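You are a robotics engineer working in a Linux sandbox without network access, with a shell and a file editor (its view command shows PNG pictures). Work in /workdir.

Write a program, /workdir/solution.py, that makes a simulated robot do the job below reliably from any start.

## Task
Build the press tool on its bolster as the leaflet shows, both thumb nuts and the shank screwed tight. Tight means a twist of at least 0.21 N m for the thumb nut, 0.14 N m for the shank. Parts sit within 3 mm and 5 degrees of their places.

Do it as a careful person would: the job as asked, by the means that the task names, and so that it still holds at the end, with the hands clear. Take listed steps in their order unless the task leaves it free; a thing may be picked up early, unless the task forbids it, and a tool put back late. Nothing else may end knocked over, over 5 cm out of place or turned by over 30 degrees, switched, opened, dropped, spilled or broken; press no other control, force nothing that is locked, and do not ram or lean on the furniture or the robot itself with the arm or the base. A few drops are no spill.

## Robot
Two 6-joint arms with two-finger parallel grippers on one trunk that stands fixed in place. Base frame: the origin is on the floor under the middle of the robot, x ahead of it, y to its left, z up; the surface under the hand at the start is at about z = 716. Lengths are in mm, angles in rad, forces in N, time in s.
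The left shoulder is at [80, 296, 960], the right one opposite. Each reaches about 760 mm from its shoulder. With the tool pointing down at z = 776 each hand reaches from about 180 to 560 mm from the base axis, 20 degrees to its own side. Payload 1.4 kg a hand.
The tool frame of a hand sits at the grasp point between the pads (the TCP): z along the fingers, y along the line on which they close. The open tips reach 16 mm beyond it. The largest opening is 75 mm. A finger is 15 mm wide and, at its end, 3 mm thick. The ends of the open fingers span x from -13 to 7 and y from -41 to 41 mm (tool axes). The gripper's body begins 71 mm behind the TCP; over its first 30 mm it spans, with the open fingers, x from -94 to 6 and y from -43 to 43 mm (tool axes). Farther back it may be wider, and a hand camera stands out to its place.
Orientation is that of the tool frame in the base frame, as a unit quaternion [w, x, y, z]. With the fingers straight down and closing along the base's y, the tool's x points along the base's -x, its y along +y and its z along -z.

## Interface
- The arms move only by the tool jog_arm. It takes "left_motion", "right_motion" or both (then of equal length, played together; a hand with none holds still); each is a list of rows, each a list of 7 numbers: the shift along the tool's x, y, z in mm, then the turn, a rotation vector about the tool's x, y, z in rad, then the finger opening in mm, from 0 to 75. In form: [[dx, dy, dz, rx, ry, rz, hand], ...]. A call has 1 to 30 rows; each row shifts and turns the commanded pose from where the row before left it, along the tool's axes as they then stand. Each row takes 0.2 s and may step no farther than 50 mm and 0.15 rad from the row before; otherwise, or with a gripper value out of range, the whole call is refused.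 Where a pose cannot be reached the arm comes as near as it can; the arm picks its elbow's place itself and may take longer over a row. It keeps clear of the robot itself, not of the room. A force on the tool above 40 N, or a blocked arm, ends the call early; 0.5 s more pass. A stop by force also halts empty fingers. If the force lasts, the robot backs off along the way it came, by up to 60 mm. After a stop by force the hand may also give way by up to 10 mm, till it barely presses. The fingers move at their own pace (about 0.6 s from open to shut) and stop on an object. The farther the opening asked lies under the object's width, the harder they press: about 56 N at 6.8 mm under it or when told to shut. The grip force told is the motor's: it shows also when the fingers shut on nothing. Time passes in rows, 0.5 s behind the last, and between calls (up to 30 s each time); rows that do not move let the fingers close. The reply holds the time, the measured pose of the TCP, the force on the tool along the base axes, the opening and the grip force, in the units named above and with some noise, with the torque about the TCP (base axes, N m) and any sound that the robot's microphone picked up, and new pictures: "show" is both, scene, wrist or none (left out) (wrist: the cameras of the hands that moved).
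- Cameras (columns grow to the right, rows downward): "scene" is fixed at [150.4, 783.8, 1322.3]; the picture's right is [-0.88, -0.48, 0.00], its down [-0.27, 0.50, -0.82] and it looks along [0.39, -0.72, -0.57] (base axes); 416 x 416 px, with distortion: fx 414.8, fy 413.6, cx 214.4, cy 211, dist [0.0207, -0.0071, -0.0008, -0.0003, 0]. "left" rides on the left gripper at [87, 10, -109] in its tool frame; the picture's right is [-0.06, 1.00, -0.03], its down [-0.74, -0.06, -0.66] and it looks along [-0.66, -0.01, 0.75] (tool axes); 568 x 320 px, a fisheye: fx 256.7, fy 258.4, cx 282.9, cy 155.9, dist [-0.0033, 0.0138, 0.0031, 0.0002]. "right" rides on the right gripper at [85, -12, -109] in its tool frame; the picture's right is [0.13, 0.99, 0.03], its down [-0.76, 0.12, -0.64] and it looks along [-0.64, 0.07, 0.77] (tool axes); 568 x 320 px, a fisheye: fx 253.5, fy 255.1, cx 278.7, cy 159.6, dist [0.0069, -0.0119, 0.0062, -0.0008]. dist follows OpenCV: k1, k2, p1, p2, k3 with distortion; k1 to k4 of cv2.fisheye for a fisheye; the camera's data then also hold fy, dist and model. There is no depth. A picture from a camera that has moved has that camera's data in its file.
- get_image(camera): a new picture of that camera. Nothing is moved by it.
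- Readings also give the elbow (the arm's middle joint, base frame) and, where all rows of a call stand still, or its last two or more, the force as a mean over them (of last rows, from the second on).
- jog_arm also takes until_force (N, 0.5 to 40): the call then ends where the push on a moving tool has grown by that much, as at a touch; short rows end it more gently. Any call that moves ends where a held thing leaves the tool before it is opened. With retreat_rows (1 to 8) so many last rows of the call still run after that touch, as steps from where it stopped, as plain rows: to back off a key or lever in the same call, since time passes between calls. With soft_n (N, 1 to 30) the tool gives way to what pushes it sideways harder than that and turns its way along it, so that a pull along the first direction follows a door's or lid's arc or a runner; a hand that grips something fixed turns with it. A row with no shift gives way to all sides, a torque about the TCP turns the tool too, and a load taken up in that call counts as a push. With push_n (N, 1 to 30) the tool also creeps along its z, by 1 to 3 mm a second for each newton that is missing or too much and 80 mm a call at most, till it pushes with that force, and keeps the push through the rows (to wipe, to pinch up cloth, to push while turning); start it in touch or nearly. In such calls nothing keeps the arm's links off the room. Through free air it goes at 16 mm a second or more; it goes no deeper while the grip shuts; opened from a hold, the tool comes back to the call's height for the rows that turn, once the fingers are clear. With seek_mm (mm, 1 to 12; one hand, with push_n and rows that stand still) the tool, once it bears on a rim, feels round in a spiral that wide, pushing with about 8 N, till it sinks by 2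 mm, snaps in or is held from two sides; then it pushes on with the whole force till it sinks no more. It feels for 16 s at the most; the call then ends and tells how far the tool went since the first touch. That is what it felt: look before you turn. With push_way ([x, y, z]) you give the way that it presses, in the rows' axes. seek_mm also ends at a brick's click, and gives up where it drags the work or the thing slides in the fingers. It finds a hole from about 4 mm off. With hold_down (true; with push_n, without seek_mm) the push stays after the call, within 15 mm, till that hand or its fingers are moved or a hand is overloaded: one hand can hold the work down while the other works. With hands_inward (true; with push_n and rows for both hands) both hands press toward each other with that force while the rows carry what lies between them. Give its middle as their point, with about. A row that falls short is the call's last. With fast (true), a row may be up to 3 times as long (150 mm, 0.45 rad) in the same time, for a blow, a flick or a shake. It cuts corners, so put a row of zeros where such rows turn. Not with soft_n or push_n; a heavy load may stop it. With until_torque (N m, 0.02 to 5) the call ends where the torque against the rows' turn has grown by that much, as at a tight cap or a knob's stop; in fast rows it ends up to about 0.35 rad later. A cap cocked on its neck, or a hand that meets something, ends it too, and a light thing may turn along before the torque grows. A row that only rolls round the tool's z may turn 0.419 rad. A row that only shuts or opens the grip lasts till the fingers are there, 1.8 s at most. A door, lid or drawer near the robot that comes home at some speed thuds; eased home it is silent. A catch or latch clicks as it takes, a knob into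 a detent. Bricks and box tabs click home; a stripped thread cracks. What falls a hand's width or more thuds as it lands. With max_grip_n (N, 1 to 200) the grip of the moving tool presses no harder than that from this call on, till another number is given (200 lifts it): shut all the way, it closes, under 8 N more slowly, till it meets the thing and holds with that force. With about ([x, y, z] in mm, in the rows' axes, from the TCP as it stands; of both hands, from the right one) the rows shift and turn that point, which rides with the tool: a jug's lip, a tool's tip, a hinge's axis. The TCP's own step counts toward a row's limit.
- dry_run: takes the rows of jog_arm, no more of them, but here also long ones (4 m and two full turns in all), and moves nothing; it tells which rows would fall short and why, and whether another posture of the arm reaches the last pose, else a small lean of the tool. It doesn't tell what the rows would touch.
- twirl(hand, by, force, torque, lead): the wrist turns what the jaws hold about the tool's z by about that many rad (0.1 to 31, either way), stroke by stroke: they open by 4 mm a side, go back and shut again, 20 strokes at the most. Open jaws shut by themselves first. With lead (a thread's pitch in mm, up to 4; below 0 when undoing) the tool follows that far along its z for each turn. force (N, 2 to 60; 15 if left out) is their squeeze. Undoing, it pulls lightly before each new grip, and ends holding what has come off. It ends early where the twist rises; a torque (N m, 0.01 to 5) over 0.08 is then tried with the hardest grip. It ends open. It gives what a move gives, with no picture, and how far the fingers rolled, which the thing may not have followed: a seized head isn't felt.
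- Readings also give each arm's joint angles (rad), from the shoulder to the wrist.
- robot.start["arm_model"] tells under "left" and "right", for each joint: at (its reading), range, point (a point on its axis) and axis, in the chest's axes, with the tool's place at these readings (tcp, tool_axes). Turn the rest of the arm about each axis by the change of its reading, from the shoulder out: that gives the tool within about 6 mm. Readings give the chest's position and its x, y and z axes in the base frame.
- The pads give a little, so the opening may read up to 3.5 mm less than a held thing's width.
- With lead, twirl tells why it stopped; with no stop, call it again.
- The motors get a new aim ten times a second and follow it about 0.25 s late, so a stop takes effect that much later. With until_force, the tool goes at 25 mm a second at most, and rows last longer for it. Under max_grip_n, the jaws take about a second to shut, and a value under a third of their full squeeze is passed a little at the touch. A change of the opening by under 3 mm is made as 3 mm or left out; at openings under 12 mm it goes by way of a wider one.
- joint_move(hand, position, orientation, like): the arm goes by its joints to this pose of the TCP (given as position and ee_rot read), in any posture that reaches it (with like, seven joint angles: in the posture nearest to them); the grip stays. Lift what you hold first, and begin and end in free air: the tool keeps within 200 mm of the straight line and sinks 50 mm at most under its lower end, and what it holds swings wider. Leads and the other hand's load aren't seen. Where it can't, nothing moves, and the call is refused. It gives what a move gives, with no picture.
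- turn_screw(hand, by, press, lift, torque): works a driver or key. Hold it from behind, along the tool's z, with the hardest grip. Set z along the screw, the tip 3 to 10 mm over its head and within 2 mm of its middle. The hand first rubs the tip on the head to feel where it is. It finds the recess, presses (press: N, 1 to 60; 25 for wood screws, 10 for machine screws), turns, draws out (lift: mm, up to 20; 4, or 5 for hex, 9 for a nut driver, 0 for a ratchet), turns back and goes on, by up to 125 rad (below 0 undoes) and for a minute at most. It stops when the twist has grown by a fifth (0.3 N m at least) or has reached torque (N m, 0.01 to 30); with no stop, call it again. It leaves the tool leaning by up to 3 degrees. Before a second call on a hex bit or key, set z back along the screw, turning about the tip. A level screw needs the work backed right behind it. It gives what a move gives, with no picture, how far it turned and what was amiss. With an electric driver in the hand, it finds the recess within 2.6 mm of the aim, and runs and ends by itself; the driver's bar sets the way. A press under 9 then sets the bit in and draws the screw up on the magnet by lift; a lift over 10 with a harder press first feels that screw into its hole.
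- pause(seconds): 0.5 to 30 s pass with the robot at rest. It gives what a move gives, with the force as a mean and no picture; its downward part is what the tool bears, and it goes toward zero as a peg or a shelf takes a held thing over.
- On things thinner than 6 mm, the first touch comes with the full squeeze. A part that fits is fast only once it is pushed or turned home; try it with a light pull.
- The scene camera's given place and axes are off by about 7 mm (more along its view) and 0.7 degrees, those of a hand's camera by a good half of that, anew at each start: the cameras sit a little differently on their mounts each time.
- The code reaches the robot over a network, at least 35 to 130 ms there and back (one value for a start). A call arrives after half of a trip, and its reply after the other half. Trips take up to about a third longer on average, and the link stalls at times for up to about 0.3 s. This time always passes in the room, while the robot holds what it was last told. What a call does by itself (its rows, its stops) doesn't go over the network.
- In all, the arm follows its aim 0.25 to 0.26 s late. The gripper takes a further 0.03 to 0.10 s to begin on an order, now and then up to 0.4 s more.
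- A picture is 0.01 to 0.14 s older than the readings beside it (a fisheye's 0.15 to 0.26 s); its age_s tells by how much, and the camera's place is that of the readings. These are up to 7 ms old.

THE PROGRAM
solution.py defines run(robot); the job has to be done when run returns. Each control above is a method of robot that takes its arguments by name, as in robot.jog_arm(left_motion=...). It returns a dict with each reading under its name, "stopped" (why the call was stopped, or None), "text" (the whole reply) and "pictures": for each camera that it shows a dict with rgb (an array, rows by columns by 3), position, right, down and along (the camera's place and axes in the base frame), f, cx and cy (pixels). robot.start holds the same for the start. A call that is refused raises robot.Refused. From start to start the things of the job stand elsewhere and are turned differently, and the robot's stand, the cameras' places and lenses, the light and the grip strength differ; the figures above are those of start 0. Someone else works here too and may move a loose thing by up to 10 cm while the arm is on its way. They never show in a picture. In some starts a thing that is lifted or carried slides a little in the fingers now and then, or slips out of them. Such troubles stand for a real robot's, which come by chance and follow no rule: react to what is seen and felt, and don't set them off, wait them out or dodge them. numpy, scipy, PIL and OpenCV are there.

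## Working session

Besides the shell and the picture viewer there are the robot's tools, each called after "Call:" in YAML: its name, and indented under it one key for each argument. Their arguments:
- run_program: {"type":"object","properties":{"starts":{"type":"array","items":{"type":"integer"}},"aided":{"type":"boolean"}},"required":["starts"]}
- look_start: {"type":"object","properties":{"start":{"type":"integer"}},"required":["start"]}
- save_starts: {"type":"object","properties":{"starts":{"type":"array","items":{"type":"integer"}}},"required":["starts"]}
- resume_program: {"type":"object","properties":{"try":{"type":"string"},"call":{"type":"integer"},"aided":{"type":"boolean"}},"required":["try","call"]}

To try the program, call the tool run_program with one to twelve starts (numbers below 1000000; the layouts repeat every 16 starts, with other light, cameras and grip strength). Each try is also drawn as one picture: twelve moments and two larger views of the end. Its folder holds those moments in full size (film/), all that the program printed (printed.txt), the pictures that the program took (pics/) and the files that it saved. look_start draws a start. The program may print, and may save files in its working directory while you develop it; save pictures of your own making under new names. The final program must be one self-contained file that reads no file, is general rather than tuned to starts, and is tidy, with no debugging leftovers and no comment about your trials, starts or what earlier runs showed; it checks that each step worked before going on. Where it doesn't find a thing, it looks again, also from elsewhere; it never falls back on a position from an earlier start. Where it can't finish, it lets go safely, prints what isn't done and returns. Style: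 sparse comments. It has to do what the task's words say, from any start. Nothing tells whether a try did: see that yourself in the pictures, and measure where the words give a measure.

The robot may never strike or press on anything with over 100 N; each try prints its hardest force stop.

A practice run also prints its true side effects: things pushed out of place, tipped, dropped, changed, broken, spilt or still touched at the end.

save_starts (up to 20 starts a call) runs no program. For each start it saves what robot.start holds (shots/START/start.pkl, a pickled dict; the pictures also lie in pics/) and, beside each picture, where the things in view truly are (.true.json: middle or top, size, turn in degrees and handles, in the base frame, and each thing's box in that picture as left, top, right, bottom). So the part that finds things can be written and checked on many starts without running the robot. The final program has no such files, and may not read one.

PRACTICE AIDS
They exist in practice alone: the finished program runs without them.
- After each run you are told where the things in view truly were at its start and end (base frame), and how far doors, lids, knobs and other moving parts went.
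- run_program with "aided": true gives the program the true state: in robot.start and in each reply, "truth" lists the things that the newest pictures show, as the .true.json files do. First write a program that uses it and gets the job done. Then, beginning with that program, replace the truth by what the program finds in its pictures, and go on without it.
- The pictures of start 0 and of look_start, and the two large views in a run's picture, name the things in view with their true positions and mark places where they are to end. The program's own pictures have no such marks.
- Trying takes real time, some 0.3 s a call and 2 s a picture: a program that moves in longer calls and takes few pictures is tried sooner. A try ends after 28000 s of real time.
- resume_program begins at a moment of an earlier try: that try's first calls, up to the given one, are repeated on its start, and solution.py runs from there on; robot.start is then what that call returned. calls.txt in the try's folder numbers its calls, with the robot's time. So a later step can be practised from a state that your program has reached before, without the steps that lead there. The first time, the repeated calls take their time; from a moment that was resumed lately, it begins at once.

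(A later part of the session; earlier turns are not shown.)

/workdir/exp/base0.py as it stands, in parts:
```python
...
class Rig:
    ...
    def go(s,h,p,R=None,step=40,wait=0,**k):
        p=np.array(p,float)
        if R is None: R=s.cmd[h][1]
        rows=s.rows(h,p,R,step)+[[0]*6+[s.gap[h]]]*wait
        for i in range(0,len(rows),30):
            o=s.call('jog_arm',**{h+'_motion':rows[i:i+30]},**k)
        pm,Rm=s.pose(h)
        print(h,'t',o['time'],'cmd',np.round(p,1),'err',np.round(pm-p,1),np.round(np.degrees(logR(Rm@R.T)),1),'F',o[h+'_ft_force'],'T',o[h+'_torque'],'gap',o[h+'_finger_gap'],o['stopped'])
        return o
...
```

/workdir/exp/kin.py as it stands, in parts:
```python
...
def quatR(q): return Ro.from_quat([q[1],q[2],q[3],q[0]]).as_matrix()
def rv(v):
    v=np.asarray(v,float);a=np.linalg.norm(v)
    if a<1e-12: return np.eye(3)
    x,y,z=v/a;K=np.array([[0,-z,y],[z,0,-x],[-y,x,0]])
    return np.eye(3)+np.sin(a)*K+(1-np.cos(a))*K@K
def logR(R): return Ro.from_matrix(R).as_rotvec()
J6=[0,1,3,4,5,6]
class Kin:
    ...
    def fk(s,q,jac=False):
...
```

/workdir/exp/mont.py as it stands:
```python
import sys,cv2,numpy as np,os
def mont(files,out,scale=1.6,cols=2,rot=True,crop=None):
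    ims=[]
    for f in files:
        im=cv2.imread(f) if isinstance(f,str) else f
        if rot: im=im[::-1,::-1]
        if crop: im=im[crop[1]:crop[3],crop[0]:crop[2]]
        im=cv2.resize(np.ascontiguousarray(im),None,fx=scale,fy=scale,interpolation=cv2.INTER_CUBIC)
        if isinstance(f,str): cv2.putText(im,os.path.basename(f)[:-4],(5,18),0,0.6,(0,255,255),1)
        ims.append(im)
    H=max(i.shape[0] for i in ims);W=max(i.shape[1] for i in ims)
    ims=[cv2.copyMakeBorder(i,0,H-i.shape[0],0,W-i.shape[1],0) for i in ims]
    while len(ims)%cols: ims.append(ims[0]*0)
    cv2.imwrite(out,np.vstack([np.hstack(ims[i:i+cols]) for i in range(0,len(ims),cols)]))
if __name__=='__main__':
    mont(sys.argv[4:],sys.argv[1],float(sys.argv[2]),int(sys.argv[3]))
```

```bash
cd /workdir; cat exp/kin.py > exp/base1.py; cat >> exp/base1.py <<'EOF'
import pickle,time
np.set_printoptions(precision=1,suppress=True,linewidth=200)
DOWN=np.diag([-1.,1,-1])
def toolR(yaw,tilt=0.,side=0.): return rv([0,0,yaw])@rv([0,-tilt,0])@rv([side,0,0])@DOWN
class Rig:
    def __init__(s,robot):
        s.r=robot; s.last=robot.start; s.log=[('start',{},robot.start)]
        s.K={h:Kin(robot.start,h) for h in('left','right')}
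        s.qc={h:s.K[h].at.copy() for h in s.K}
        s.gap={h:75 for h in s.K}
    def pose(s,h): return np.array(s.last[h+'_position']),quatR(s.last[h+'_ee_rot'])
    def q(s,h):
        q=np.array(s.last[h+'_joint angles'])[J6]; p,R=s.pose(h)
        pp,RR,J,_=s.K[h].fk(q,True)
        A=np.vstack([J[:3]/0.1,J[3:]/0.001,np.eye(6)/0.001]);b=np.r_[(p-pp)/0.1,logR(R@RR.T)/0.001,np.zeros(6)]
        return q+np.linalg.lstsq(A,b,rcond=None)[0]
    def call(s,name,**k):
        t=time.time()
        o=getattr(s.r,name)(**k)
        o['wall']=time.time()-t; o['qc']={h:s.qc[h].copy() for h in s.qc}
        s.log.append((name,k,o))
        if 'left_position' in o: s.last=o
        if o['stopped']: print('STOP',name,o['stopped'])
        return o
    def path(s,h,qs,wait=0,**k):
        rows=[];K=s.K[h]
        for q in qs:
            q0=s.qc[h];p0,R0=K.fk(q0);p1,R1=K.fk(q)
            n=int(max(1,np.ceil(np.linalg.norm(p1-p0)/35),np.ceil(np.linalg.norm(logR(R0.T@R1))/0.11),np.ceil(abs(q-q0).max()/0.2)))
            for i in range(1,n+1):
                p1,R1=K.fk(q0+(q-q0)*i/n)
                rows.append([*map(float,R0.T@(p1-p0)),*map(float,logR(R0.T@R1)),s.gap[h]]);p0,R0=p1,R1
            s.qc[h]=np.array(q)
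        rows+=[[0]*6+[s.gap[h]]]*wait
        for i in range(0,len(rows),30):
            o=s.call('jog_arm',**{h+'_motion':rows[i:i+30]},**k)
        return o
    def ik(s,h,p,R): return s.K[h].ik(np.array(p,float),R,s.qc[h])
    def ok(s,h,q): return (q>s.K[h].rng[:,0]+0.06).all() and (q<s.K[h].rng[:,1]-0.06).all() and q[2]>0.6
    def pic(s,c): return s.call('get_image',camera=c)
    def save(s): pickle.dump(s.log,open('log.pkl','wb'))
EOF
cat exp/base1.py > solution.py; cat >> solution.py <<'EOF'
def run(robot):
    g=Rig(robot); rs=np.random.RandomState(0)
    try:
        h='left';K=g.K[h]
        g.path('right',[g.ik('right',[300,-300,950],toolR(0))])
        q0=g.ik(h,[450,100,880],toolR(-0.3))
        g.path(h,[q0],wait=2)
        print('steps')
        for amp in (0.08,0.05):
          for sg in (1,-1,1,-1):
            g.path(h,[q0+sg*amp*np.array([1,1,-1,1,1,1])],wait=0); a=(g.q(h)-g.qc[h])*1000
            g.path(h,[],wait=1); print(amp,sg,a,(g.q(h)-g.qc[h])*1000)
        print('ramp')
        for sg in (1,-1):
            for i in range(24):
                g.path(h,[g.qc[h]+sg*0.004*np.array([1,1,-1,1,1,1])],wait=1); print((g.qc[h]-q0)[0]*1000,(g.q(h)-q0)*1000,g.last['left_ft_force'],g.last['left_torque'])
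        print('dither')
        band=np.array([7,28,17,13,15,15])*1e-3
        for t in range(6):
            qt=q0+rs.randn(6)*0.02
            qs=[qt]
            for i,a in enumerate(np.linspace(2.0,0.8,14)): qs+=[qt+band*a*(-1)**i*np.array([1,1,-1,1,1,1])]*(1 if t<3 else 2)
            g.path(h,qs+[qt],wait=1)
            print((g.q(h)-qt)*1000,g.pose(h)[0]-K.fk(qt)[0],g.last['wall'])
    finally:
        g.save()
EOF
```

```text
(no output)
```

Call:
run_program:
  starts: [0,1]

```text
start 0: the program ran to its end; ended at 102 s after 75 calls; force stops 0; side effects: none; picture: runs/004_start0/film.png
truly, at the start (base frame, mm): guide pillar middle [561.0, 391.0, 766.0], turned -12.0 degrees; long dowel middle [549.0, 296.0, 747.0], turned 9.0 degrees; brass spacer middle [502.0, 198.0, 721.0], turned 85.0 degrees; pillar spring middle [385.0, 346.0, 737.0], turned 147.0 degrees; bronze guide bush middle [458.0, 400.0, 727.0], turned 145.0 degrees; guide pillar middle [555.0, 344.0, 766.0], turned 171.0 degrees; long dowel middle [544.0, 248.0, 747.0], turned 20.0 degrees; brass spacer middle [310.0, 27.0, 721.0], turned 138.0 degrees; pillar spring middle [711.0, 332.0, 737.0], turned -89.0 degrees; bronze guide bush middle [360.0, 144.0, 727.0], turned 112.0 degrees; die plate middle [333.0, -245.0, 723.0], turned -152.0 degrees; stripper plate middle [581.0, 2.0, 721.0], turned 153.0 degrees; punch plate middle [585.0, -277.0, 738.0], turned 27.0 degrees; thin punch middle [395.0, -62.0, 738.0], turned -150.0 degrees; thick punch middle [430.0, 337.0, 738.0], turned 84.0 degrees; thin punch middle [647.0, 344.0, 738.0], turned -115.0 degrees
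truly, at the end (base frame, mm): guide pillar middle [561.0, 391.0, 766.0], turned -12.0 degrees; long dowel middle [549.0, 296.0, 747.0], turned 9.0 degrees; brass spacer middle [502.0, 198.0, 721.0], turned 85.0 degrees; pillar spring middle [385.0, 346.0, 737.0], turned 147.0 degrees; bronze guide bush middle [458.0, 400.0, 727.0], turned 145.0 degrees; guide pillar middle [555.0, 344.0, 766.0], turned 171.0 degrees; long dowel middle [544.0, 248.0, 747.0], turned 20.0 degrees; brass spacer middle [310.0, 27.0, 721.0], turned 138.0 degrees; pillar spring middle [711.0, 332.0, 737.0], turned -89.0 degrees; bronze guide bush middle [360.0, 144.0, 727.0], turned 112.0 degrees; die plate middle [333.0, -245.0, 723.0], turned -152.0 degrees; stripper plate middle [581.0, 2.0, 721.0], turned 153.0 degrees; punch plate middle [585.0, -277.0, 738.0], turned 27.0 degrees; thin punch middle [395.0, -62.0, 738.0], turned -150.0 degrees; thick punch middle [430.0, 337.0, 738.0], turned 84.0 degrees; thin punch middle [647.0, 344.0, 738.0], turned -115.0 degrees
  35.8  35.9  34.3] [-8.1, 4.0, -1.6] [-0.02, 0.0, 0.04]
34.000000000000085 [ 35.7  20.6 -34.4  36.5  36.4  33.3] [-9.8, 5.4, -1.6] [0.0, -0.07, 0.03]
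30.00000000000008 [ 33.9  20.6 -34.6  35.6  35.2  33.6] [-8.4, 3.5, -1.2] [-0.01, -0.04, 0.01]
26.000000000000078 [ 33.9  19.4 -32.8  33.5  35.2  33.5] [-2.1, 1.0, -0.1] [0.04, 0.01, 0.08]
22.000000000000075 [ 27.6  17.8 -23.5  23.9  33.4  32.4] [5.0, -3.9, 1.3] [0.1, 0.06, 0.09]
18.00000000000007 [ 26.8  18.9 -25.4  24.9  33.6  32. ] [-0.4, -1.9, -0.1] [0.09, -0.02, 0.1]
14.000000000000068 [ 19.8  18.6 -25.2  24.   21.4  24.9] [5.5, -3.7, 2.6] [0.09, 0.04, 0.08]
10.000000000000064 [ 17.4  19.1 -26.9  25.3  19.5  21.2] [0.6, -1.8, -0.7] [0.11, 0.0, 0.14]
6.00000000000006 [ 10.   17.3 -16.5  17.2  14.6  20.5] [9.6, -5.2, 2.7] [0.1, 0.03, 0.08]
2.0000000000000573 [10.1 17.3 -8.1 11.4 14.4 17. ] [5.1, -3.3, 0.9] [0.07, -0.01, 0.09]
-1.9999999999999463 [ 7.8 17.6 -8.4 11.8  9.9 12.9] [6.0, -4.6, 0.1] [0.08, 0.03, 0.07]
-5.99999999999995 [-0.  17.5  0.7  3.3  1.8  3.4] [8.6, -4.4, 0.5] [0.13, 0.07, 0.07]
-9.999999999999954 [-0.5 17.8  0.2  3.6  1.9  0.7] [5.5, -4.1, -0.4] [0.13, 0.02, 0.05]
-13.999999999999957 [-7.3 16.3  2.4  0.2 -1.8  1.3] [10.0, -6.3, 0.6] [0.12, 0.01, 0.07]
-17.99999999999996 [-10.1  16.    2.5  -3.2  -4.6  -5.7] [12.3, -6.7, 0.7] [0.12, 0.05, 0.09]
-21.999999999999964 [-15.7  10.   18.4 -16.3 -12.1 -11. ] [13.8, -6.6, 2.2] [0.12, 0.04, 0.07]
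-25.999999999999968 [-16.7  10.8  16.7 -16.3 -13.8 -13.5] [8.4, -4.6, 0.2] [0.08, -0.02, 0.08]
-29.99999999999997 [-26.1   6.5  18.8 -16.8 -21.7 -13.1] [11.8, -5.8, 0.6] [0.11, 0.05, 0.09]
-33.99999999999997 [-27.1  -2.2  28.8 -26.3 -23.8 -14.6] [13.3, -6.6, 1.3] [0.1, 0.06, 0.08]
-37.99999999999998 [-28.9  -2.3  28.  -28.8 -24.5 -17.9] [10.9, -6.8, 0.1] [0.13, 0.04, 0.08]
-41.99999999999998 [-35.2  -8.3  33.3 -34.3 -32.5 -24.6] [12.4, -5.9, 0.6] [0.1, 0.03, 0.11]
-45.999999999999986 [-37.5  -7.8  32.  -33.1 -32.5 -27.8] [9.0, -6.2, -0.4] [0.08, -0.01, 0.1]
-49.999999999999986 [-41.8 -17.6  41.9 -44.4 -34.7 -33.2] [12.5, -6.4, 1.8] [0.1, 0.03, 0.13]
dither
[ 2.  10.2  7.4 -5.4 -1.3  1.7] [-1.9 -0.3 -5.8] 2.998033046722412
[ 2.2  8.7  7.7  2.   4.7 -0.6] [-2.8  1.3 -5.1] 3.143486499786377
[ 1.7  3.3  5.5 -1.7 -2.   4.4] [-1.6 -0.6 -2.5] 2.9857163429260254
[ 0.1  6.3  7.8 -0.9  0.8  1.6] [-1.7  0.9 -4.4] 0.887991189956665
[ 0.6  7.3 -0.1  2.5  0.8  0.6] [-1.1  0.4 -3. ] 0.8442211151123047
[ 1.2  4.6  2.2  2.8 -1.2 -1.2] [-1.8  0.2 -2.4] 0.8644077777862549

start 1: the program ran to its end; ended at 103 s after 75 calls; force stops 0; side effects: none; picture: runs/004_start1/film.png
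truly, at the start (base frame, mm): guide pillar middle [437.0, 401.0, 777.0], turned -110.0 degrees; long dowel middle [452.0, 301.0, 756.0], turned -36.0 degrees; brass spacer middle [346.0, 457.0, 729.0], turned 178.0 degrees; pillar spring middle [460.0, 102.0, 745.0], turned -177.0 degrees; bronze guide bush middle [178.0, 532.0, 736.0], turned -171.0 degrees; guide pillar middle [445.0, 351.0, 777.0], turned 96.0 degrees; long dowel middle [459.0, 251.0, 756.0], turned 140.0 degrees; brass spacer middle [251.0, 40.0, 729.0], turned -151.0 degrees; pillar spring middle [536.0, 470.0, 745.0], turned -113.0 degrees; bronze guide bush middle [263.0, 267.0, 736.0], turned 142.0 degrees; die plate middle [608.0, -226.0, 731.0], turned 29.0 degrees; stripper plate middle [295.0, -287.0, 729.0], turned 137.0 degrees; punch plate middle [421.0, -216.0, 747.0], turned -76.0 degrees; thin punch middle [539.0, 50.0, 747.0], turned 48.0 degrees; thick punch middle [500.0, 213.0, 747.0], turned -43.0 degrees; thin punch middle [512.0, 19.0, 747.0], turned -95.0 degrees
truly, at the end (base frame, mm): guide pillar middle [437.0, 401.0, 777.0], turned -110.0 degrees; long dowel middle [452.0, 301.0, 756.0], turned -36.0 degrees; brass spacer middle [346.0, 457.0, 729.0], turned 178.0 degrees; pillar spring middle [460.0, 102.0, 745.0], turned -177.0 degrees; bronze guide bush middle [178.0, 532.0, 736.0], turned -171.0 degrees; guide pillar middle [445.0, 351.0, 777.0], turned 96.0 degrees; long dowel middle [459.0, 251.0, 756.0], turned 140.0 degrees; brass spacer middle [251.0, 40.0, 729.0], turned -151.0 degrees; pillar spring middle [536.0, 470.0, 745.0], turned -113.0 degrees; bronze guide bush middle [263.0, 267.0, 736.0], turned 142.0 degrees; die plate middle [608.0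, -226.0, 731.0], turned 29.0 degrees; stripper plate middle [295.0, -287.0, 729.0], turned 137.0 degrees; punch plate middle [421.0, -216.0, 747.0], turned -76.0 degrees; thin punch middle [539.0, 50.0, 747.0], turned 48.0 degrees; thick punch middle [500.0, 213.0, 747.0], turned -43.0 degrees; thin punch middle [512.0, 19.0, 747.0], turned -95.0 degrees
.2  31.7] [-14.0, 7.2, -3.5] [-0.04, -0.1, -0.03]
34.00000000000003 [ 35.8  21.4 -37.6  36.5  31.4  31.3] [-14.0, 7.5, -2.4] [-0.1, -0.06, -0.01]
30.00000000000003 [ 34.7  21.8 -39.7  34.6  30.5  31.8] [2.2, -0.9, 1.6] [0.05, 0.04, 0.05]
26.00000000000002 [ 34.3  21.7 -39.6  34.7  30.6  31.6] [1.6, -1.7, 2.5] [0.04, 0.02, 0.07]
22.00000000000002 [ 28.4  21.4 -29.4  29.8  29.7  29.8] [6.9, -4.1, 2.6] [0.11, 0.03, 0.08]
18.000000000000014 [ 26.9  21.6 -29.7  29.5  29.8  27.5] [0.6, -1.8, 0.1] [0.08, 0.01, 0.1]
14.000000000000012 [ 21.8  21.5 -29.6  28.3  24.4  26.9] [4.4, -2.5, 1.8] [0.1, -0.01, 0.08]
10.000000000000009 [ 18.7  21.8 -29.8  29.   23.3  23.9] [0.6, -0.9, 0.1] [0.06, 0.01, 0.06]
6.000000000000005 [ 14.4  21.4 -16.   18.3  20.5  23.6] [7.1, -4.1, 1.7] [0.14, 0.01, 0.07]
2.0000000000000018 [  7.3  21.6 -15.6  18.7  11.7  12.6] [4.9, -3.5, 0.8] [0.07, 0.01, 0.09]
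-2.0000000000000018 [  5.   20.7 -13.8  19.5  11.3   9.9] [-2.7, 0.1, -2.1] [0.05, 0.0, 0.08]
-6.000000000000005 [ 1.4 21.5 -2.5  2.6  7.4 10.1] [11.7, -6.5, 1.8] [0.1, 0.04, 0.12]
-10.000000000000009 [-2.9 20.9 -2.1 -0.2  1.5  2.4] [11.9, -7.3, 0.7] [0.16, 0.04, 0.08]
-14.000000000000012 [-4.5 20.9 -1.6 -0.   0.4 -1.4] [7.2, -4.5, -0.7] [0.08, -0.01, 0.13]
-18.000000000000014 [-9.3 21.1 -1.7  0.1 -4.4 -2.8] [9.4, -5.2, 0.2] [0.09, 0.06, 0.08]
-22.00000000000002 [-12.4  18.3   5.2  -7.   -6.2  -9.8] [12.1, -6.8, 1.5] [0.1, 0.07, 0.07]
-26.00000000000002 [-16.1  16.    7.2 -10.4  -8.4  -9.7] [14.0, -7.7, 1.3] [0.14, 0.02, 0.07]
-30.00000000000003 [-23.5   6.1  19.1 -21.1 -19.3 -20.4] [12.5, -6.3, 1.6] [0.12, 0.09, 0.07]
-34.00000000000003 [-25.9   5.8  19.8 -20.5 -20.4 -23.6] [12.3, -6.7, -0.2] [0.09, 0.07, 0.04]
-38.000000000000036 [-30.   -1.1  26.5 -25.7 -22.9 -23.6] [12.3, -7.1, 0.5] [0.13, 0.04, 0.08]
-42.000000000000036 [-32.5  -6.2  32.3 -32.4 -26.2 -29.4] [14.9, -7.4, 0.4] [0.1, 0.03, 0.1]
-46.00000000000004 [-36.7 -11.5  37.9 -36.9 -30.2 -30.4] [12.8, -7.0, 0.6] [0.11, 0.05, 0.06]
-50.00000000000004 [-40.2 -15.8  42.2 -40.5 -35.  -38.6] [13.2, -7.2, 0.5] [0.09, 0.06, 0.06]
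dither
[ 2.   8.1  8.2 -3.7 -2.8  0.6] [-2.3 -0.3 -5. ] 3.0397210121154785
[ 2.3 11.9  2.3  2.7  4.5 -0.5] [-2.1  0.8 -5.3] 3.1954123973846436
[ 2.7  8.4  5.7 -0.1 -1.5  2. ] [-2.6 -0.4 -4.6] 2.9096972942352295
[ 2.   5.4 -3.2  4.  -0.1  0.5] [-0.9 -0.6 -1.5] 0.8536548614501953
[ 2.5  5.2 -6.4  5.1  0.4  0.1] [-0.6 -0.9 -0.6] 0.8109824657440186
[ 3.1  9.   3.   2.2  0.  -1.3] [-2.5 -0.2 -4.5] 0.8390078544616699
```

```bash
cd /workdir; ls runs; cat runs/003_start0/printed.txt;  cat runs/00[34]_start1/printed.txt | grep -v ',' 
```

```text
002_start0
004_start0
004_start1
steps
0.08 1 [ -0.5 -17.7   8.8 -15.4 -23.  -18.3] [  1.  -17.9   8.5  -5.2 -13.8  -6.3]
0.08 -1 [  2.1  22.1 -11.9  18.9  29.   22.6] [ 0.4 21.2 -6.6  6.8 13.6 10.8]
0.08 1 [ -0.3 -23.4  29.3 -27.8 -26.6 -24.8] [  0.6 -23.5  24.3 -17.5 -14.1 -15.2]
0.08 -1 [  0.3  23.1 -10.   18.2  30.9  26.6] [-1.2 21.7 -3.1  6.1 13.1 13.2]
0.05 1 [  0.5 -33.2  40.3 -36.8 -27.6 -25. ] [  2.6 -28.9  34.7 -21.6 -10.8 -10.7]
0.05 -1 [-0.1 32.3  2.2 14.1 27.5 24.9] [-1.7 24.4  2.4  2.9 13.7 13.8]
0.05 1 [ -0.  -25.5  25.2 -28.3 -21.6 -21.1] [  1.3 -21.2  20.5 -13.9  -9.4 -11.3]
0.05 -1 [ -3.7  39.7 -20.8  20.6  18.1  17.7] [ -3.1  37.6 -15.3  11.7  14.1  10.5]
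ramp
dither
[ 2.   8.1  8.2 -3.7 -2.8  0.6] [-2.3 -0.3 -5. ] 3.0397210121154785
[ 2.3 11.9  2.3  2.7  4.5 -0.5] [-2.1  0.8 -5.3] 3.1954123973846436
[ 2.7  8.4  5.7 -0.1 -1.5  2. ] [-2.6 -0.4 -4.6] 2.9096972942352295
[ 2.   5.4 -3.2  4.  -0.1  0.5] [-0.9 -0.6 -1.5] 0.8536548614501953
[ 2.5  5.2 -6.4  5.1  0.4  0.1] [-0.6 -0.9 -0.6] 0.8109824657440186
[ 3.1  9.   3.   2.2  0.  -1.3] [-2.5 -0.2 -4.5] 0.8390078544616699cat: runs/003_start0/printed.txt: No such file or directory
```

```bash
cd /workdir; cat exp/base1.py > solution.py; cat >> solution.py <<'EOF'
def run(robot):
    g=Rig(robot); rs=np.random.RandomState(1)
    open('t0.txt','w').write(str(time.time()))
    try:
        g.path('right',[g.ik('right',[250,-450,950],toolR(-0.6))])
        for h,N,sg in (('left',44,1),('right',20,-1)):
            K=g.K[h]; g.gap[h]=75; g.pic(h); g.gap[h]=0
            n=0
            while n<N:
                p=np.array([rs.uniform(330,560),sg*rs.uniform(-20,380),rs.uniform(850,920)])
                az=np.arctan2(p[1]-sg*300,p[0]-60)
                R=toolR(az+rs.uniform(-1.2,1.2),rs.uniform(-0.45,0.25),rs.uniform(-0.25,0.25))
                q=g.ik(h,p,R)
                if not g.ok(h,q) or np.linalg.norm(K.fk(q)[0]-p)>0.1: continue
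                n+=1
                g.path(h,[q],wait=2); g.pic(h)
                if n%11==0:
                    for s in (1,-1):
                        g.path(h,[q+s*0.06*np.array([1,1,-1,1,1,1])],wait=0)
                        g.path(h,[q],wait=2); g.pic(h)
            g.path(h,[g.ik(h,[250,sg*450,950],toolR(sg*0.6))])
        g.pic('scene')
    finally:
        g.save()
        open('t1.txt','w').write(str(time.time()))
EOF
```

```text
(no output)
```

Call:
run_program:
  starts: [0,7]
  aided: true

```text
start 0: the program ran to its end; ended at 224 s after 164 calls; force stops 0; side effects: none; picture: runs/005_start0/film.png
truly, at the start (base frame, mm): guide pillar middle [561.0, 391.0, 766.0], turned -12.0 degrees; long dowel middle [549.0, 296.0, 747.0], turned 9.0 degrees; brass spacer middle [502.0, 198.0, 721.0], turned 85.0 degrees; pillar spring middle [385.0, 346.0, 737.0], turned 147.0 degrees; bronze guide bush middle [458.0, 400.0, 727.0], turned 145.0 degrees; guide pillar middle [555.0, 344.0, 766.0], turned 171.0 degrees; long dowel middle [544.0, 248.0, 747.0], turned 20.0 degrees; brass spacer middle [310.0, 27.0, 721.0], turned 138.0 degrees; pillar spring middle [711.0, 332.0, 737.0], turned -89.0 degrees; bronze guide bush middle [360.0, 144.0, 727.0], turned 112.0 degrees; die plate middle [333.0, -245.0, 723.0], turned -152.0 degrees; stripper plate middle [581.0, 2.0, 721.0], turned 153.0 degrees; punch plate middle [585.0, -277.0, 738.0], turned 27.0 degrees; thin punch middle [395.0, -62.0, 738.0], turned -150.0 degrees; thick punch middle [430.0, 337.0, 738.0], turned 84.0 degrees; thin punch middle [647.0, 344.0, 738.0], turned -115.0 degrees
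truly, at the end (base frame, mm): guide pillar middle [561.0, 391.0, 766.0], turned -12.0 degrees; long dowel middle [549.0, 296.0, 747.0], turned 9.0 degrees; brass spacer middle [502.0, 198.0, 721.0], turned 85.0 degrees; pillar spring middle [385.0, 346.0, 737.0], turned 147.0 degrees; bronze guide bush middle [458.0, 400.0, 727.0], turned 145.0 degrees; guide pillar middle [555.0, 344.0, 766.0], turned 171.0 degrees; long dowel middle [544.0, 248.0, 747.0], turned 20.0 degrees; brass spacer middle [310.0, 27.0, 721.0], turned 138.0 degrees; pillar spring middle [711.0, 332.0, 737.0], turned -89.0 degrees; bronze guide bush middle [360.0, 144.0, 727.0], turned 112.0 degrees; die plate middle [333.0, -245.0, 723.0], turned -152.0 degrees; stripper plate middle [581.0, 2.0, 721.0], turned 153.0 degrees; punch plate middle [585.0, -277.0, 738.0], turned 27.0 degrees; thin punch middle [395.0, -62.0, 738.0], turned -150.0 degrees; thick punch middle [430.0, 337.0, 738.0], turned 84.0 degrees; thin punch middle [647.0, 344.0, 738.0], turned -115.0 degrees

start 7: the program ran to its end; ended at 222 s after 164 calls; force stops 0; side effects: none; picture: runs/005_start7/film.png
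truly, at the start (base frame, mm): guide pillar middle [501.0, 272.0, 778.0], turned 118.0 degrees; long dowel middle [532.0, 174.0, 758.0], turned 23.0 degrees; brass spacer middle [298.0, 199.0, 730.0], turned 60.0 degrees; pillar spring middle [518.0, 370.0, 747.0], turned 20.0 degrees; bronze guide bush middle [571.0, 270.0, 737.0], turned -85.0 degrees; guide pillar middle [516.0, 223.0, 778.0], turned 12.0 degrees; long dowel middle [547.0, 125.0, 758.0], turned -173.0 degrees; brass spacer middle [367.0, 202.0, 730.0], turned -78.0 degrees; pillar spring middle [311.0, 76.0, 747.0], turned 14.0 degrees; bronze guide bush middle [283.0, -73.0, 737.0], turned 103.0 degrees; die plate middle [577.0, -410.0, 732.0], turned 155.0 degrees; stripper plate middle [366.0, -178.0, 730.0], turned -69.0 degrees; punch plate middle [548.0, -97.0, 749.0], turned 105.0 degrees; thin punch middle [299.0, 392.0, 749.0], turned 13.0 degrees; thick punch middle [321.0, -84.0, 749.0], turned 36.0 degrees; thin punch middle [505.0, 14.0, 749.0], turned 154.0 degrees
truly, at the end (base frame, mm): guide pillar middle [501.0, 272.0, 778.0], turned 118.0 degrees; long dowel middle [532.0, 174.0, 758.0], turned 23.0 degrees; brass spacer middle [298.0, 199.0, 730.0], turned 60.0 degrees; pillar spring middle [518.0, 370.0, 747.0], turned 20.0 degrees; bronze guide bush middle [571.0, 270.0, 737.0], turned -85.0 degrees; guide pillar middle [516.0, 223.0, 778.0], turned 12.0 degrees; long dowel middle [547.0, 125.0, 758.0], turned -173.0 degrees; brass spacer middle [367.0, 202.0, 730.0], turned -78.0 degrees; pillar spring middle [311.0, 76.0, 747.0], turned 14.0 degrees; bronze guide bush middle [283.0, -73.0, 737.0], turned 103.0 degrees; die plate middle [577.0, -410.0, 732.0],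 turned 155.0 degrees; stripper plate middle [366.0, -178.0, 730.0], turned -69.0 degrees; punch plate middle [548.0, -97.0, 749.0], turned 105.0 degrees; thin punch middle [299.0, 392.0, 749.0], turned 13.0 degrees; thick punch middle [321.0, -84.0, 749.0], turned 36.0 degrees; thin punch middle [505.0, 14.0, 749.0], turned 154.0 degrees
```

```bash
cd /workdir; ls runs; tail runs/*/t[01].txt
```

```text
002_start0
004_start0
004_start1
005_start0
005_start7
==> runs/005_start0/t0.txt <==
1799054655.1495373
==> runs/005_start0/t1.txt <==
1799054849.494109
==> runs/005_start7/t0.txt <==
1799054658.3817031
==> runs/005_start7/t1.txt <==
1799054852.214143
```

```bash
cd /workdir/exp; cat > vis.py <<'EOF'
import pickle,cv2,json; from kin import *
np.set_printoptions(precision=1,suppress=True,linewidth=200)
class Cam:
    def __init__(s,pic):
        s.rgb=pic['rgb']; s.p=np.array(pic['position'],float); s.R=Ro.from_matrix(np.array([pic['right'],pic['down'],pic['along']]).T).as_matrix()
        s.f=np.array([pic['f'],pic['fy']]); s.c=np.array([pic['cx'],pic['cy']]); s.d=np.array(pic['dist']); s.fish=pic['model']=='fisheye'
    def pix(s,X):
        if s.fish:
            r=np.hypot(X[...,0],X[...,1])+1e-12; t=np.arctan2(r,X[...,2]); t2=t*t
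            k=t*(1+t2*(s.d[0]+t2*(s.d[1]+t2*(s.d[2]+t2*s.d[3]))))/r
            return X[...,:2]*k[...,None]*s.f+s.c
        x=X[...,:2]/X[...,2:]; r2=(x*x).sum(-1)
        return x*(1+r2*(s.d[0]+r2*s.d[1]))[...,None]*s.f+s.c
    def proj(s,P): return s.pix((np.asarray(P,float)-s.p)@s.R)
    def rays(s,uv):
        x=(np.asarray(uv,float)-s.c)/s.f; r=np.hypot(x[...,0],x[...,1])+1e-12; t=r.copy()
        if not s.fish:
            for i in range(5): t=r/(1+t*t*(s.d[0]+t*t*s.d[1]))
            t=np.arctan(t)
        else:
          for i in range(8):
            t2=t*t; t=r/(1+t2*(s.d[0]+t2*(s.d[1]+t2*(s.d[2]+t2*s.d[3]))))
        return np.concatenate([x*(np.sin(t)/r)[...,None],np.cos(t)[...,None]],-1)
    def onz(s,uv,z):
        d=s.rays(uv)@s.R.T; return s.p+d*((z-s.p[2])/d[...,2])[...,None]
    def ortho(s,z,x0=150,x1=800,y0=-550,y1=650,res=1.,img=None):
        X,Y=np.meshgrid(np.arange(x1,x0,-res),np.arange(y1,y0,-res),indexing='ij')
        uv=s.proj(np.stack([X,Y,X*0+z],-1)).astype(np.float32)
        return cv2.remap(s.rgb if img is None else img,uv[...,0],uv[...,1],cv2.INTER_CUBIC)
def shots(run):
    log=pickle.load(open(f'/workdir/runs/{run}/log.pkl','rb'));out=[];last=None
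    for n,k,o in log:
        if 'left_position' in o: last=o
        if n=='get_image':
            c=Cam(o['pictures'][k['camera']]);c.h=k['camera'];c.o=last;c.truth=o.get('truth');out.append(c)
    return log,out
EOF
python3 -c "
from vis import *
from mont import mont
log,S=shots('005_start0')
print(np.mean([o['wall'] for n,k,o in log if n=='get_image']))
names=set()
for c in S:
    for t in c.truth: names.add(t['name'])
print(names)
log,S7=shots('005_start7')
mont([S[3].ortho(716)[...,::-1],S[8].ortho(716)[...,::-1],S7[3].ortho(725)[...,::-1],S7[8].ortho(725)[...,::-1]],'../pics/a.png',0.7,2,False)
for c in S[:5]:
    R=quatR(c.o['left_ee_rot']);print(R.T@(c.p-c.o['left_position']),np.degrees(logR(R.T@c.R)))
"
```

```text
0.719614620332594
{'bronze guide bush', 'long dowel', 'thin punch', 'brass spacer', 'thick punch', 'die plate', 'pillar spring', 'guide pillar', 'punch plate', 'stripper plate'}
[  86.8    9.  -109.5] [-33.2 -32.5  89.4]
[  87.2    9.3 -109.8] [-33.2 -32.6  89.2]
[  87.2    9.4 -109.8] [-33.2 -32.6  89.3]
[  87.     9.1 -109.9] [-33.3 -32.3  89.4]
[  87.3    9.3 -109.8] [-33.2 -32.7  89.4]
```

View /workdir/pics/a.png

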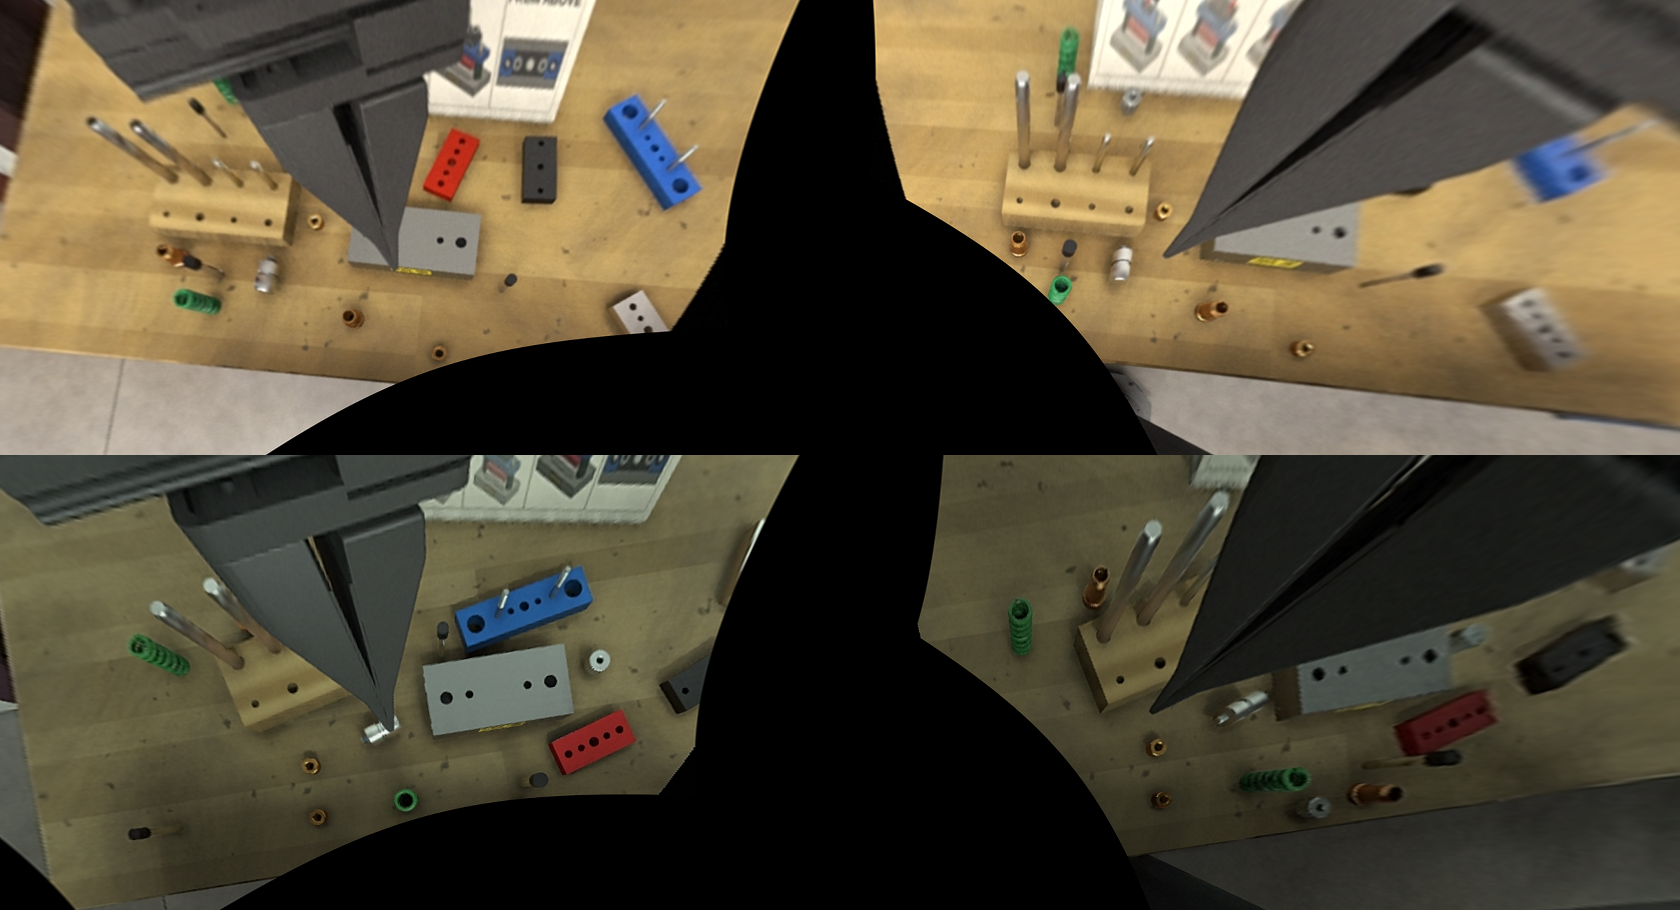

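```bash
cd /workdir/exp; cat > ba.py <<'EOF'
from vis import *
import sys,scipy.sparse as sp, scipy.sparse.linalg as spl
from scipy import ndimage as ndi
from scipy.spatial import cKDTree
X0,X1,Y0,Y1=120,860,-600,700
def handmask(S):
    a=np.array([np.log(c.rgb.astype(np.float32)+6) for c in S])
    warm=((a[...,0]-a[...,2])>0.3).mean(0)
    lum=np.median(a.mean(-1),0)
    m=((warm<0.15)&(lum<np.log(95))).astype(np.uint8)
    return cv2.dilate(m,np.ones((7,7)))==0
def blobs(c,z,mask):
    L=np.log(c.rgb.astype(np.float32)+6)
    o=c.ortho(z,X0,X1,Y0,Y1,1.,np.dstack([L,mask.astype(np.float32)]))
    v=cv2.erode((o[...,3]>0.9).astype(np.uint8),np.ones((21,21)))>0
    l=o[...,:2].mean(-1)
    d=cv2.GaussianBlur(l,(0,0),5)-cv2.GaussianBlur(l,(0,0),2)
    pk=(d==ndi.maximum_filter(d,9))&(d>0.018)&v
    ch=cv2.GaussianBlur(o[...,0]-o[...,2],(0,0),2); ls=cv2.GaussianBlur(l,(0,0),1.5)
    out=[]
    an=np.arange(24)*np.pi/12; ri=np.round(10*np.cos(an)).astype(int); rj=np.round(10*np.sin(an)).astype(int)
    for i,j in zip(*np.nonzero(pk)):
        if i<12 or j<12 or i>=d.shape[0]-12 or j>=d.shape[1]-12: continue
        ring=ls[i+ri,j+rj]; rc=ch[i+ri,j+rj]
        if np.ptp(ring)>0.28 or rc.min()<0.15 or np.ptp(rc)>0.2 or ring.min()-ls[i,j]<0.02 or d[i,j]>0.25: continue
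        g=np.array([d[i+1,j]-d[i-1,j],d[i,j+1]-d[i,j-1]])/2
        H=np.array([[d[i+1,j]+d[i-1,j]-2*d[i,j],0],[0,d[i,j+1]+d[i,j-1]-2*d[i,j]]]);H[0,1]=H[1,0]=(d[i+1,j+1]+d[i-1,j-1]-d[i+1,j-1]-d[i-1,j+1])/4
        e=np.linalg.eigvalsh(-H)
        if e[0]<e[1]/4: continue
        s=-np.linalg.solve(H,g)
        P=np.array([X1-i-s[0],Y1-j-s[1],z]); r=P-c.p
        if np.linalg.norm(r)>520 or -r[2]/np.linalg.norm(r)<0.45: continue
        out.append([*c.proj(P),d[i,j]])
    return np.array(out).reshape(-1,3)
def pairmatch(A,B,R=45):
    best=(0,None)
    i,j=np.nonzero(np.linalg.norm(A[:,None]-B[None],axis=2)<R)
    if len(i)<8: return []
    c=A[i].mean(0)
    for ang in np.radians(np.arange(-6,6.1,1.5)):
      for sc in (0.94,0.97,1,1.03,1.06):
        M=sc*np.array([[np.cos(ang),-np.sin(ang)],[np.sin(ang),np.cos(ang)]])
        D=B[j]-(A[i]-c)@M.T
        n=cKDTree(D).query_ball_point(D,3.5,return_length=True);k=n.argmax()
        if n[k]>best[0]: best=(n[k],np.linalg.norm(D-D[k],axis=1)<3.5)
    if best[0]<7: return []
    ii,jj=i[best[1]],j[best[1]]
    for th in (4,3,2,1.5):
        H,_=cv2.findHomography(A[ii],B[jj],cv2.RANSAC,th)
        if H is None: return []
        d,k=cKDTree(B).query(cv2.perspectiveTransform(A[None],H)[0]); ii=np.nonzero(d<th)[0];jj=k[ii]
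        if len(ii)<7: return []
    return list(zip(ii,jj)) if len(ii)>=12 else []
if __name__=='__main__':
    run=sys.argv[1];z=float(sys.argv[2])
    log,S=shots(run);S=[c for c in S if c.h!='scene' and c.o[c.h+'_finger_gap']<5]
    M={h:handmask([c for c in S if c.h==h]) for h in('left','right')}
    for c in S: c.b=blobs(c,z,M[c.h]); c.xy=c.onz(c.b[:,:2],z)[:,:2].copy(); c.p0=c.p.copy(); c.R0=c.R.copy()
    print([len(c.b) for c in S])
    off=np.cumsum([0]+[len(c.b) for c in S]);E=[];npair=0
    for a in range(len(S)):
        for b in range(a):
            if (a+b)%2 and a-b>2: continue
            m=pairmatch(S[a].xy,S[b].xy);npair+=len(m)>0
            E+=[(off[a]+i,off[b]+j) for i,j in m]
    E=np.array(E);print(npair,len(E))
    n,lab=sp.csgraph.connected_components(sp.coo_matrix((np.ones(len(E)),E.T),(off[-1],)*2),directed=False)
    ci=np.repeat(np.arange(len(S)),np.diff(off));uv=np.vstack([c.b[:,:2] for c in S]);xy=np.vstack([c.xy for c in S])
    keep=np.bincount(lab)[lab]>=4; ci,uv,xy=ci[keep],uv[keep],xy[keep];_,li=np.unique(lab[keep],return_inverse=True)
    L=np.array([np.r_[np.median(xy[li==k],0),z] for k in range(li.max()+1)]);N=len(S)
    for it in range(25):
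        r=np.zeros((len(ci),2));Jc=np.zeros((len(ci),2,6))
        for a,c in enumerate(S):
            m=ci==a;P=L[li[m]];u=c.proj(P);r[m]=u-uv[m]
            G=np.stack([(c.proj(P+e*0.01)-u)/0.01 for e in np.eye(3)],-1)
            Jc[m,:,:3]=-G;Jc[m,:,3:]=np.cross(G,(P-c.p)[:,None,:])
        e=np.linalg.norm(r,axis=1);sg=max(0.5,10*0.7**it);w=1/np.sqrt(1+(e/sg)**2)/0.3
        rows=np.arange(2*len(ci)).reshape(-1,2,1)
        A=sp.coo_matrix(((np.concatenate([Jc,-Jc[:,:,:2]],2)*w[:,None,None]).ravel(),(np.broadcast_to(rows,(len(ci),2,8)).ravel(),np.broadcast_to(np.c_[ci[:,None]*6+np.arange(6),6*N+li[:,None]*2+np.arange(2)][:,None],(len(ci),2,8)).ravel()))).tocsr()
        pw=np.r_[np.tile([1/20]*3+[1/0.1]*3,N),np.zeros(2*len(L))]**2
        x=np.r_[np.concatenate([np.r_[c.p-c.p0,logR(c.R@c.R0.T)] for c in S]),np.zeros(2*len(L))]
        d=-spl.spsolve((A.T@A+sp.diags(pw+1e-6)).tocsc(),A.T@(r*w[:,None]).ravel()+pw*x)
        for a,c in enumerate(S): c.p=c.p+d[6*a:6*a+3];c.R=rv(d[6*a+3:6*a+6])@c.R
        L[:,:2]+=d[6*N:].reshape(-1,2)
    print('res',np.percentile(e,[50,80,95])*100,len(L))
    for a,c in enumerate(S):
        m=(ci==a)&(e<1);c.n=m.sum();J=Jc[m].reshape(-1,6)/0.3;c.info=J.T@J;c.obs=(li[m],uv[m])
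    pickle.dump((S,L,log[0][2]),open(run+'.ba','wb'))
    for c in S[:30]:
        Rt=quatR(c.o[c.h+'_ee_rot']);pt=np.array(c.o[c.h+'_position']);dR=c.R@c.R0.T
        print(c.h,c.n,np.array(c.o[c.h+'_joint angles'])[J6],'dtcp',c.p+dR@(pt-c.p0)-pt,'rot',np.degrees(logR(dR)),'tool',np.degrees(Rt.T@logR(dR)))
EOF
time python3 ba.py 005_start0 716
```

```text
[29, 23, 24, 29, 20, 27, 15, 18, 22, 18, 19, 22, 24, 23, 19, 13, 25, 31, 26, 26, 21, 13, 27, 19, 22, 17, 18, 30, 20, 15, 16, 18, 24, 16, 24, 22, 22, 23, 18, 22, 14, 14, 23, 28, 31, 28, 19, 20, 19, 22, 23, 20, 20, 14, 19, 26, 17, 23, 20, 17, 17, 25, 25, 25, 26, 6, 25, 9, 18, 21, 26, 26, 22, 17]
173 2468
res [ 9.9 17.3 35.5] 75
left 21 [0.6 0.7 1.3 1.3 1.6 0.1] dtcp [ 1.5 -0.5 -1.1] rot [ 0.9 -4.  -1.5] tool [-2.6 -3.4  0.8]
left 15 [-0.2  0.6  1.6  1.1  1.6  0.3] dtcp [ 2.2  9.4 -1.6] rot [ 3.  -2.4 -1.6] tool [-1.7 -3.6  1.2]
left 8 [0.5 0.8 1.1 1.5 1.4 0.9] dtcp [-0.3 -2.1  0.3] rot [ 1.7 -4.2 -2.1] tool [-0.3 -4.7  1.7]
left 23 [0.4 0.4 1.6 1.1 1.5 0. ] dtcp [0.3 0.5 0.4] rot [ 1.5 -3.7 -1. ] tool [-2.7 -2.8  1.3]
left 14 [0.  0.7 1.4 1.  1.8 0.6] dtcp [3.8 3.5 3.5] rot [ 2.5 -2.6 -1.2] tool [-0.3 -3.7  0.8]
left 20 [-0.   0.4  1.9  0.7  1.4 -0.2] dtcp [2.4 6.1 1.9] rot [ 2.6 -2.5 -0.5] tool [-2.7 -2.1  1.2]
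left 0 [0.2 0.6 1.2 1.1 1.4 0.1] dtcp [0. 0. 0.] rot [0. 0. 0.] tool [0. 0. 0.]
left 12 [-0.   0.2  2.   0.9  1.4 -0.8] dtcp [2.  5.6 2.3] rot [ 2.2 -2.7 -0.6] tool [-3.3 -0.2  1.2]
left 16 [0.  0.8 1.  1.3 1.5 0.2] dtcp [4.7 5.1 2.1] rot [ 2.4 -3.  -1.1] tool [-1.6 -3.3  1.6]
left 0 [-0.2  0.5  1.7  1.1  1.6  1. ] dtcp [0. 0. 0.] rot [0. 0. 0.] tool [0. 0. 0.]
left 15 [-0.3  0.5  1.7  1.1  1.4  0.1] dtcp [ 2.2  9.2 -1.2] rot [ 3.2 -2.3 -1.2] tool [-2.2 -3.2  1.3]
left 14 [-0.3  0.5  1.7  1.2  1.4  0.1] dtcp [ 1.4 10.2 -2.2] rot [ 3.1 -1.8 -1.6] tool [-2.4 -2.7  1.4]
left 16 [-0.3  0.5  1.7  1.1  1.4  0.1] dtcp [ 2.2 10.9 -1.4] rot [ 2.8 -2.6 -1.4] tool [-1.9 -3.2  1.6]
left 0 [-0.1  0.6  1.5  0.8  1.5 -0.8] dtcp [0. 0. 0.] rot [0. 0. 0.] tool [0. 0. 0.]
left 0 [-0.1  0.1  2.1  0.8  1.5  0.8] dtcp [0. 0. 0.] rot [0. 0. 0.] tool [0. 0. 0.]
left 0 [ 0.9  0.6  1.5  0.9  1.5 -0.6] dtcp [ 0. -0. -0.] rot [0. 0. 0.] tool [0. 0. 0.]
left 14 [ 0.1  0.6  1.5  1.   1.8 -0.4] dtcp [5.6 4.5 4.9] rot [ 1.8 -3.1 -1.1] tool [-3.1 -2.   0.5]
left 23 [0.6 0.6 1.5 1.  1.3 0.4] dtcp [-0.9 -1.1 -2.6] rot [ 1.2 -4.3 -1.1] tool [-2.4 -3.4  1.9]
left 22 [-0.   0.5  1.7  1.1  1.8 -0.5] dtcp [5.2 6.9 1.8] rot [ 2.  -3.3 -1.4] tool [-3.5 -2.   0.2]
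left 20 [0.1 0.5 1.5 1.4 1.4 0.6] dtcp [ 2.2  6.3 -2.4] rot [ 2.7 -3.5 -1.7] tool [-0.9 -4.4  1.6]
left 10 [ 0.2  0.9  1.   1.4  1.9 -0.9] dtcp [5.9 2.6 2.3] rot [ 1.5 -3.5 -1.1] tool [-3.9 -0.2 -0.4]
left 0 [0.1 0.7 1.3 1.1 1.5 1. ] dtcp [0. 0. 0.] rot [0. 0. 0.] tool [0. 0. 0.]
left 13 [-0.1  0.4  1.8  1.   1.2  0.8] dtcp [-1.4  5.5 -2.9] rot [ 3.3 -2.3 -1.1] tool [-0.8 -3.7  1.6]
left 16 [-0.1  0.6  1.3  1.1  1.7  0.2] dtcp [4.5 4.2 4.7] rot [ 2.3 -2.6 -0.6] tool [-1.3 -3.2  0.8]
left 14 [-0.1  0.6  1.3  1.1  1.7  0.2] dtcp [4.  7.2 3.7] rot [ 2.6 -2.3 -0.7] tool [-1.7 -3.   0.7]
left 15 [-0.1  0.6  1.3  1.1  1.7  0.1] dtcp [4.2 6.2 4.5] rot [ 2.4 -2.6 -0.8] tool [-1.5 -3.2  0.9]
left 13 [0.4 0.5 1.6 0.9 1.8 0.2] dtcp [1.4 0.1 3.9] rot [ 1.5 -3.3 -1.2] tool [-2.  -3.1  0.9]
left 23 [ 0.   0.8  1.3  1.3  1.8 -0.7] dtcp [6.4 5.4 1. ] rot [ 2.  -3.4 -1.5] tool [-4.  -1.3  0.1]
left 17 [ 0.   0.4  1.7  1.3  1.8 -0.9] dtcp [4.7 8.1 2.5] rot [ 2.  -3.1 -1.2] tool [-3.9 -0.3 -0.1]
left 0 [-0.1  0.4  1.7  1.1  1.7  1. ] dtcp [0. 0. 0.] rot [0. 0. 0.] tool [0. 0. 0.]
real	0m18.208s
user	0m12.843s
sys	0m2.248s
```

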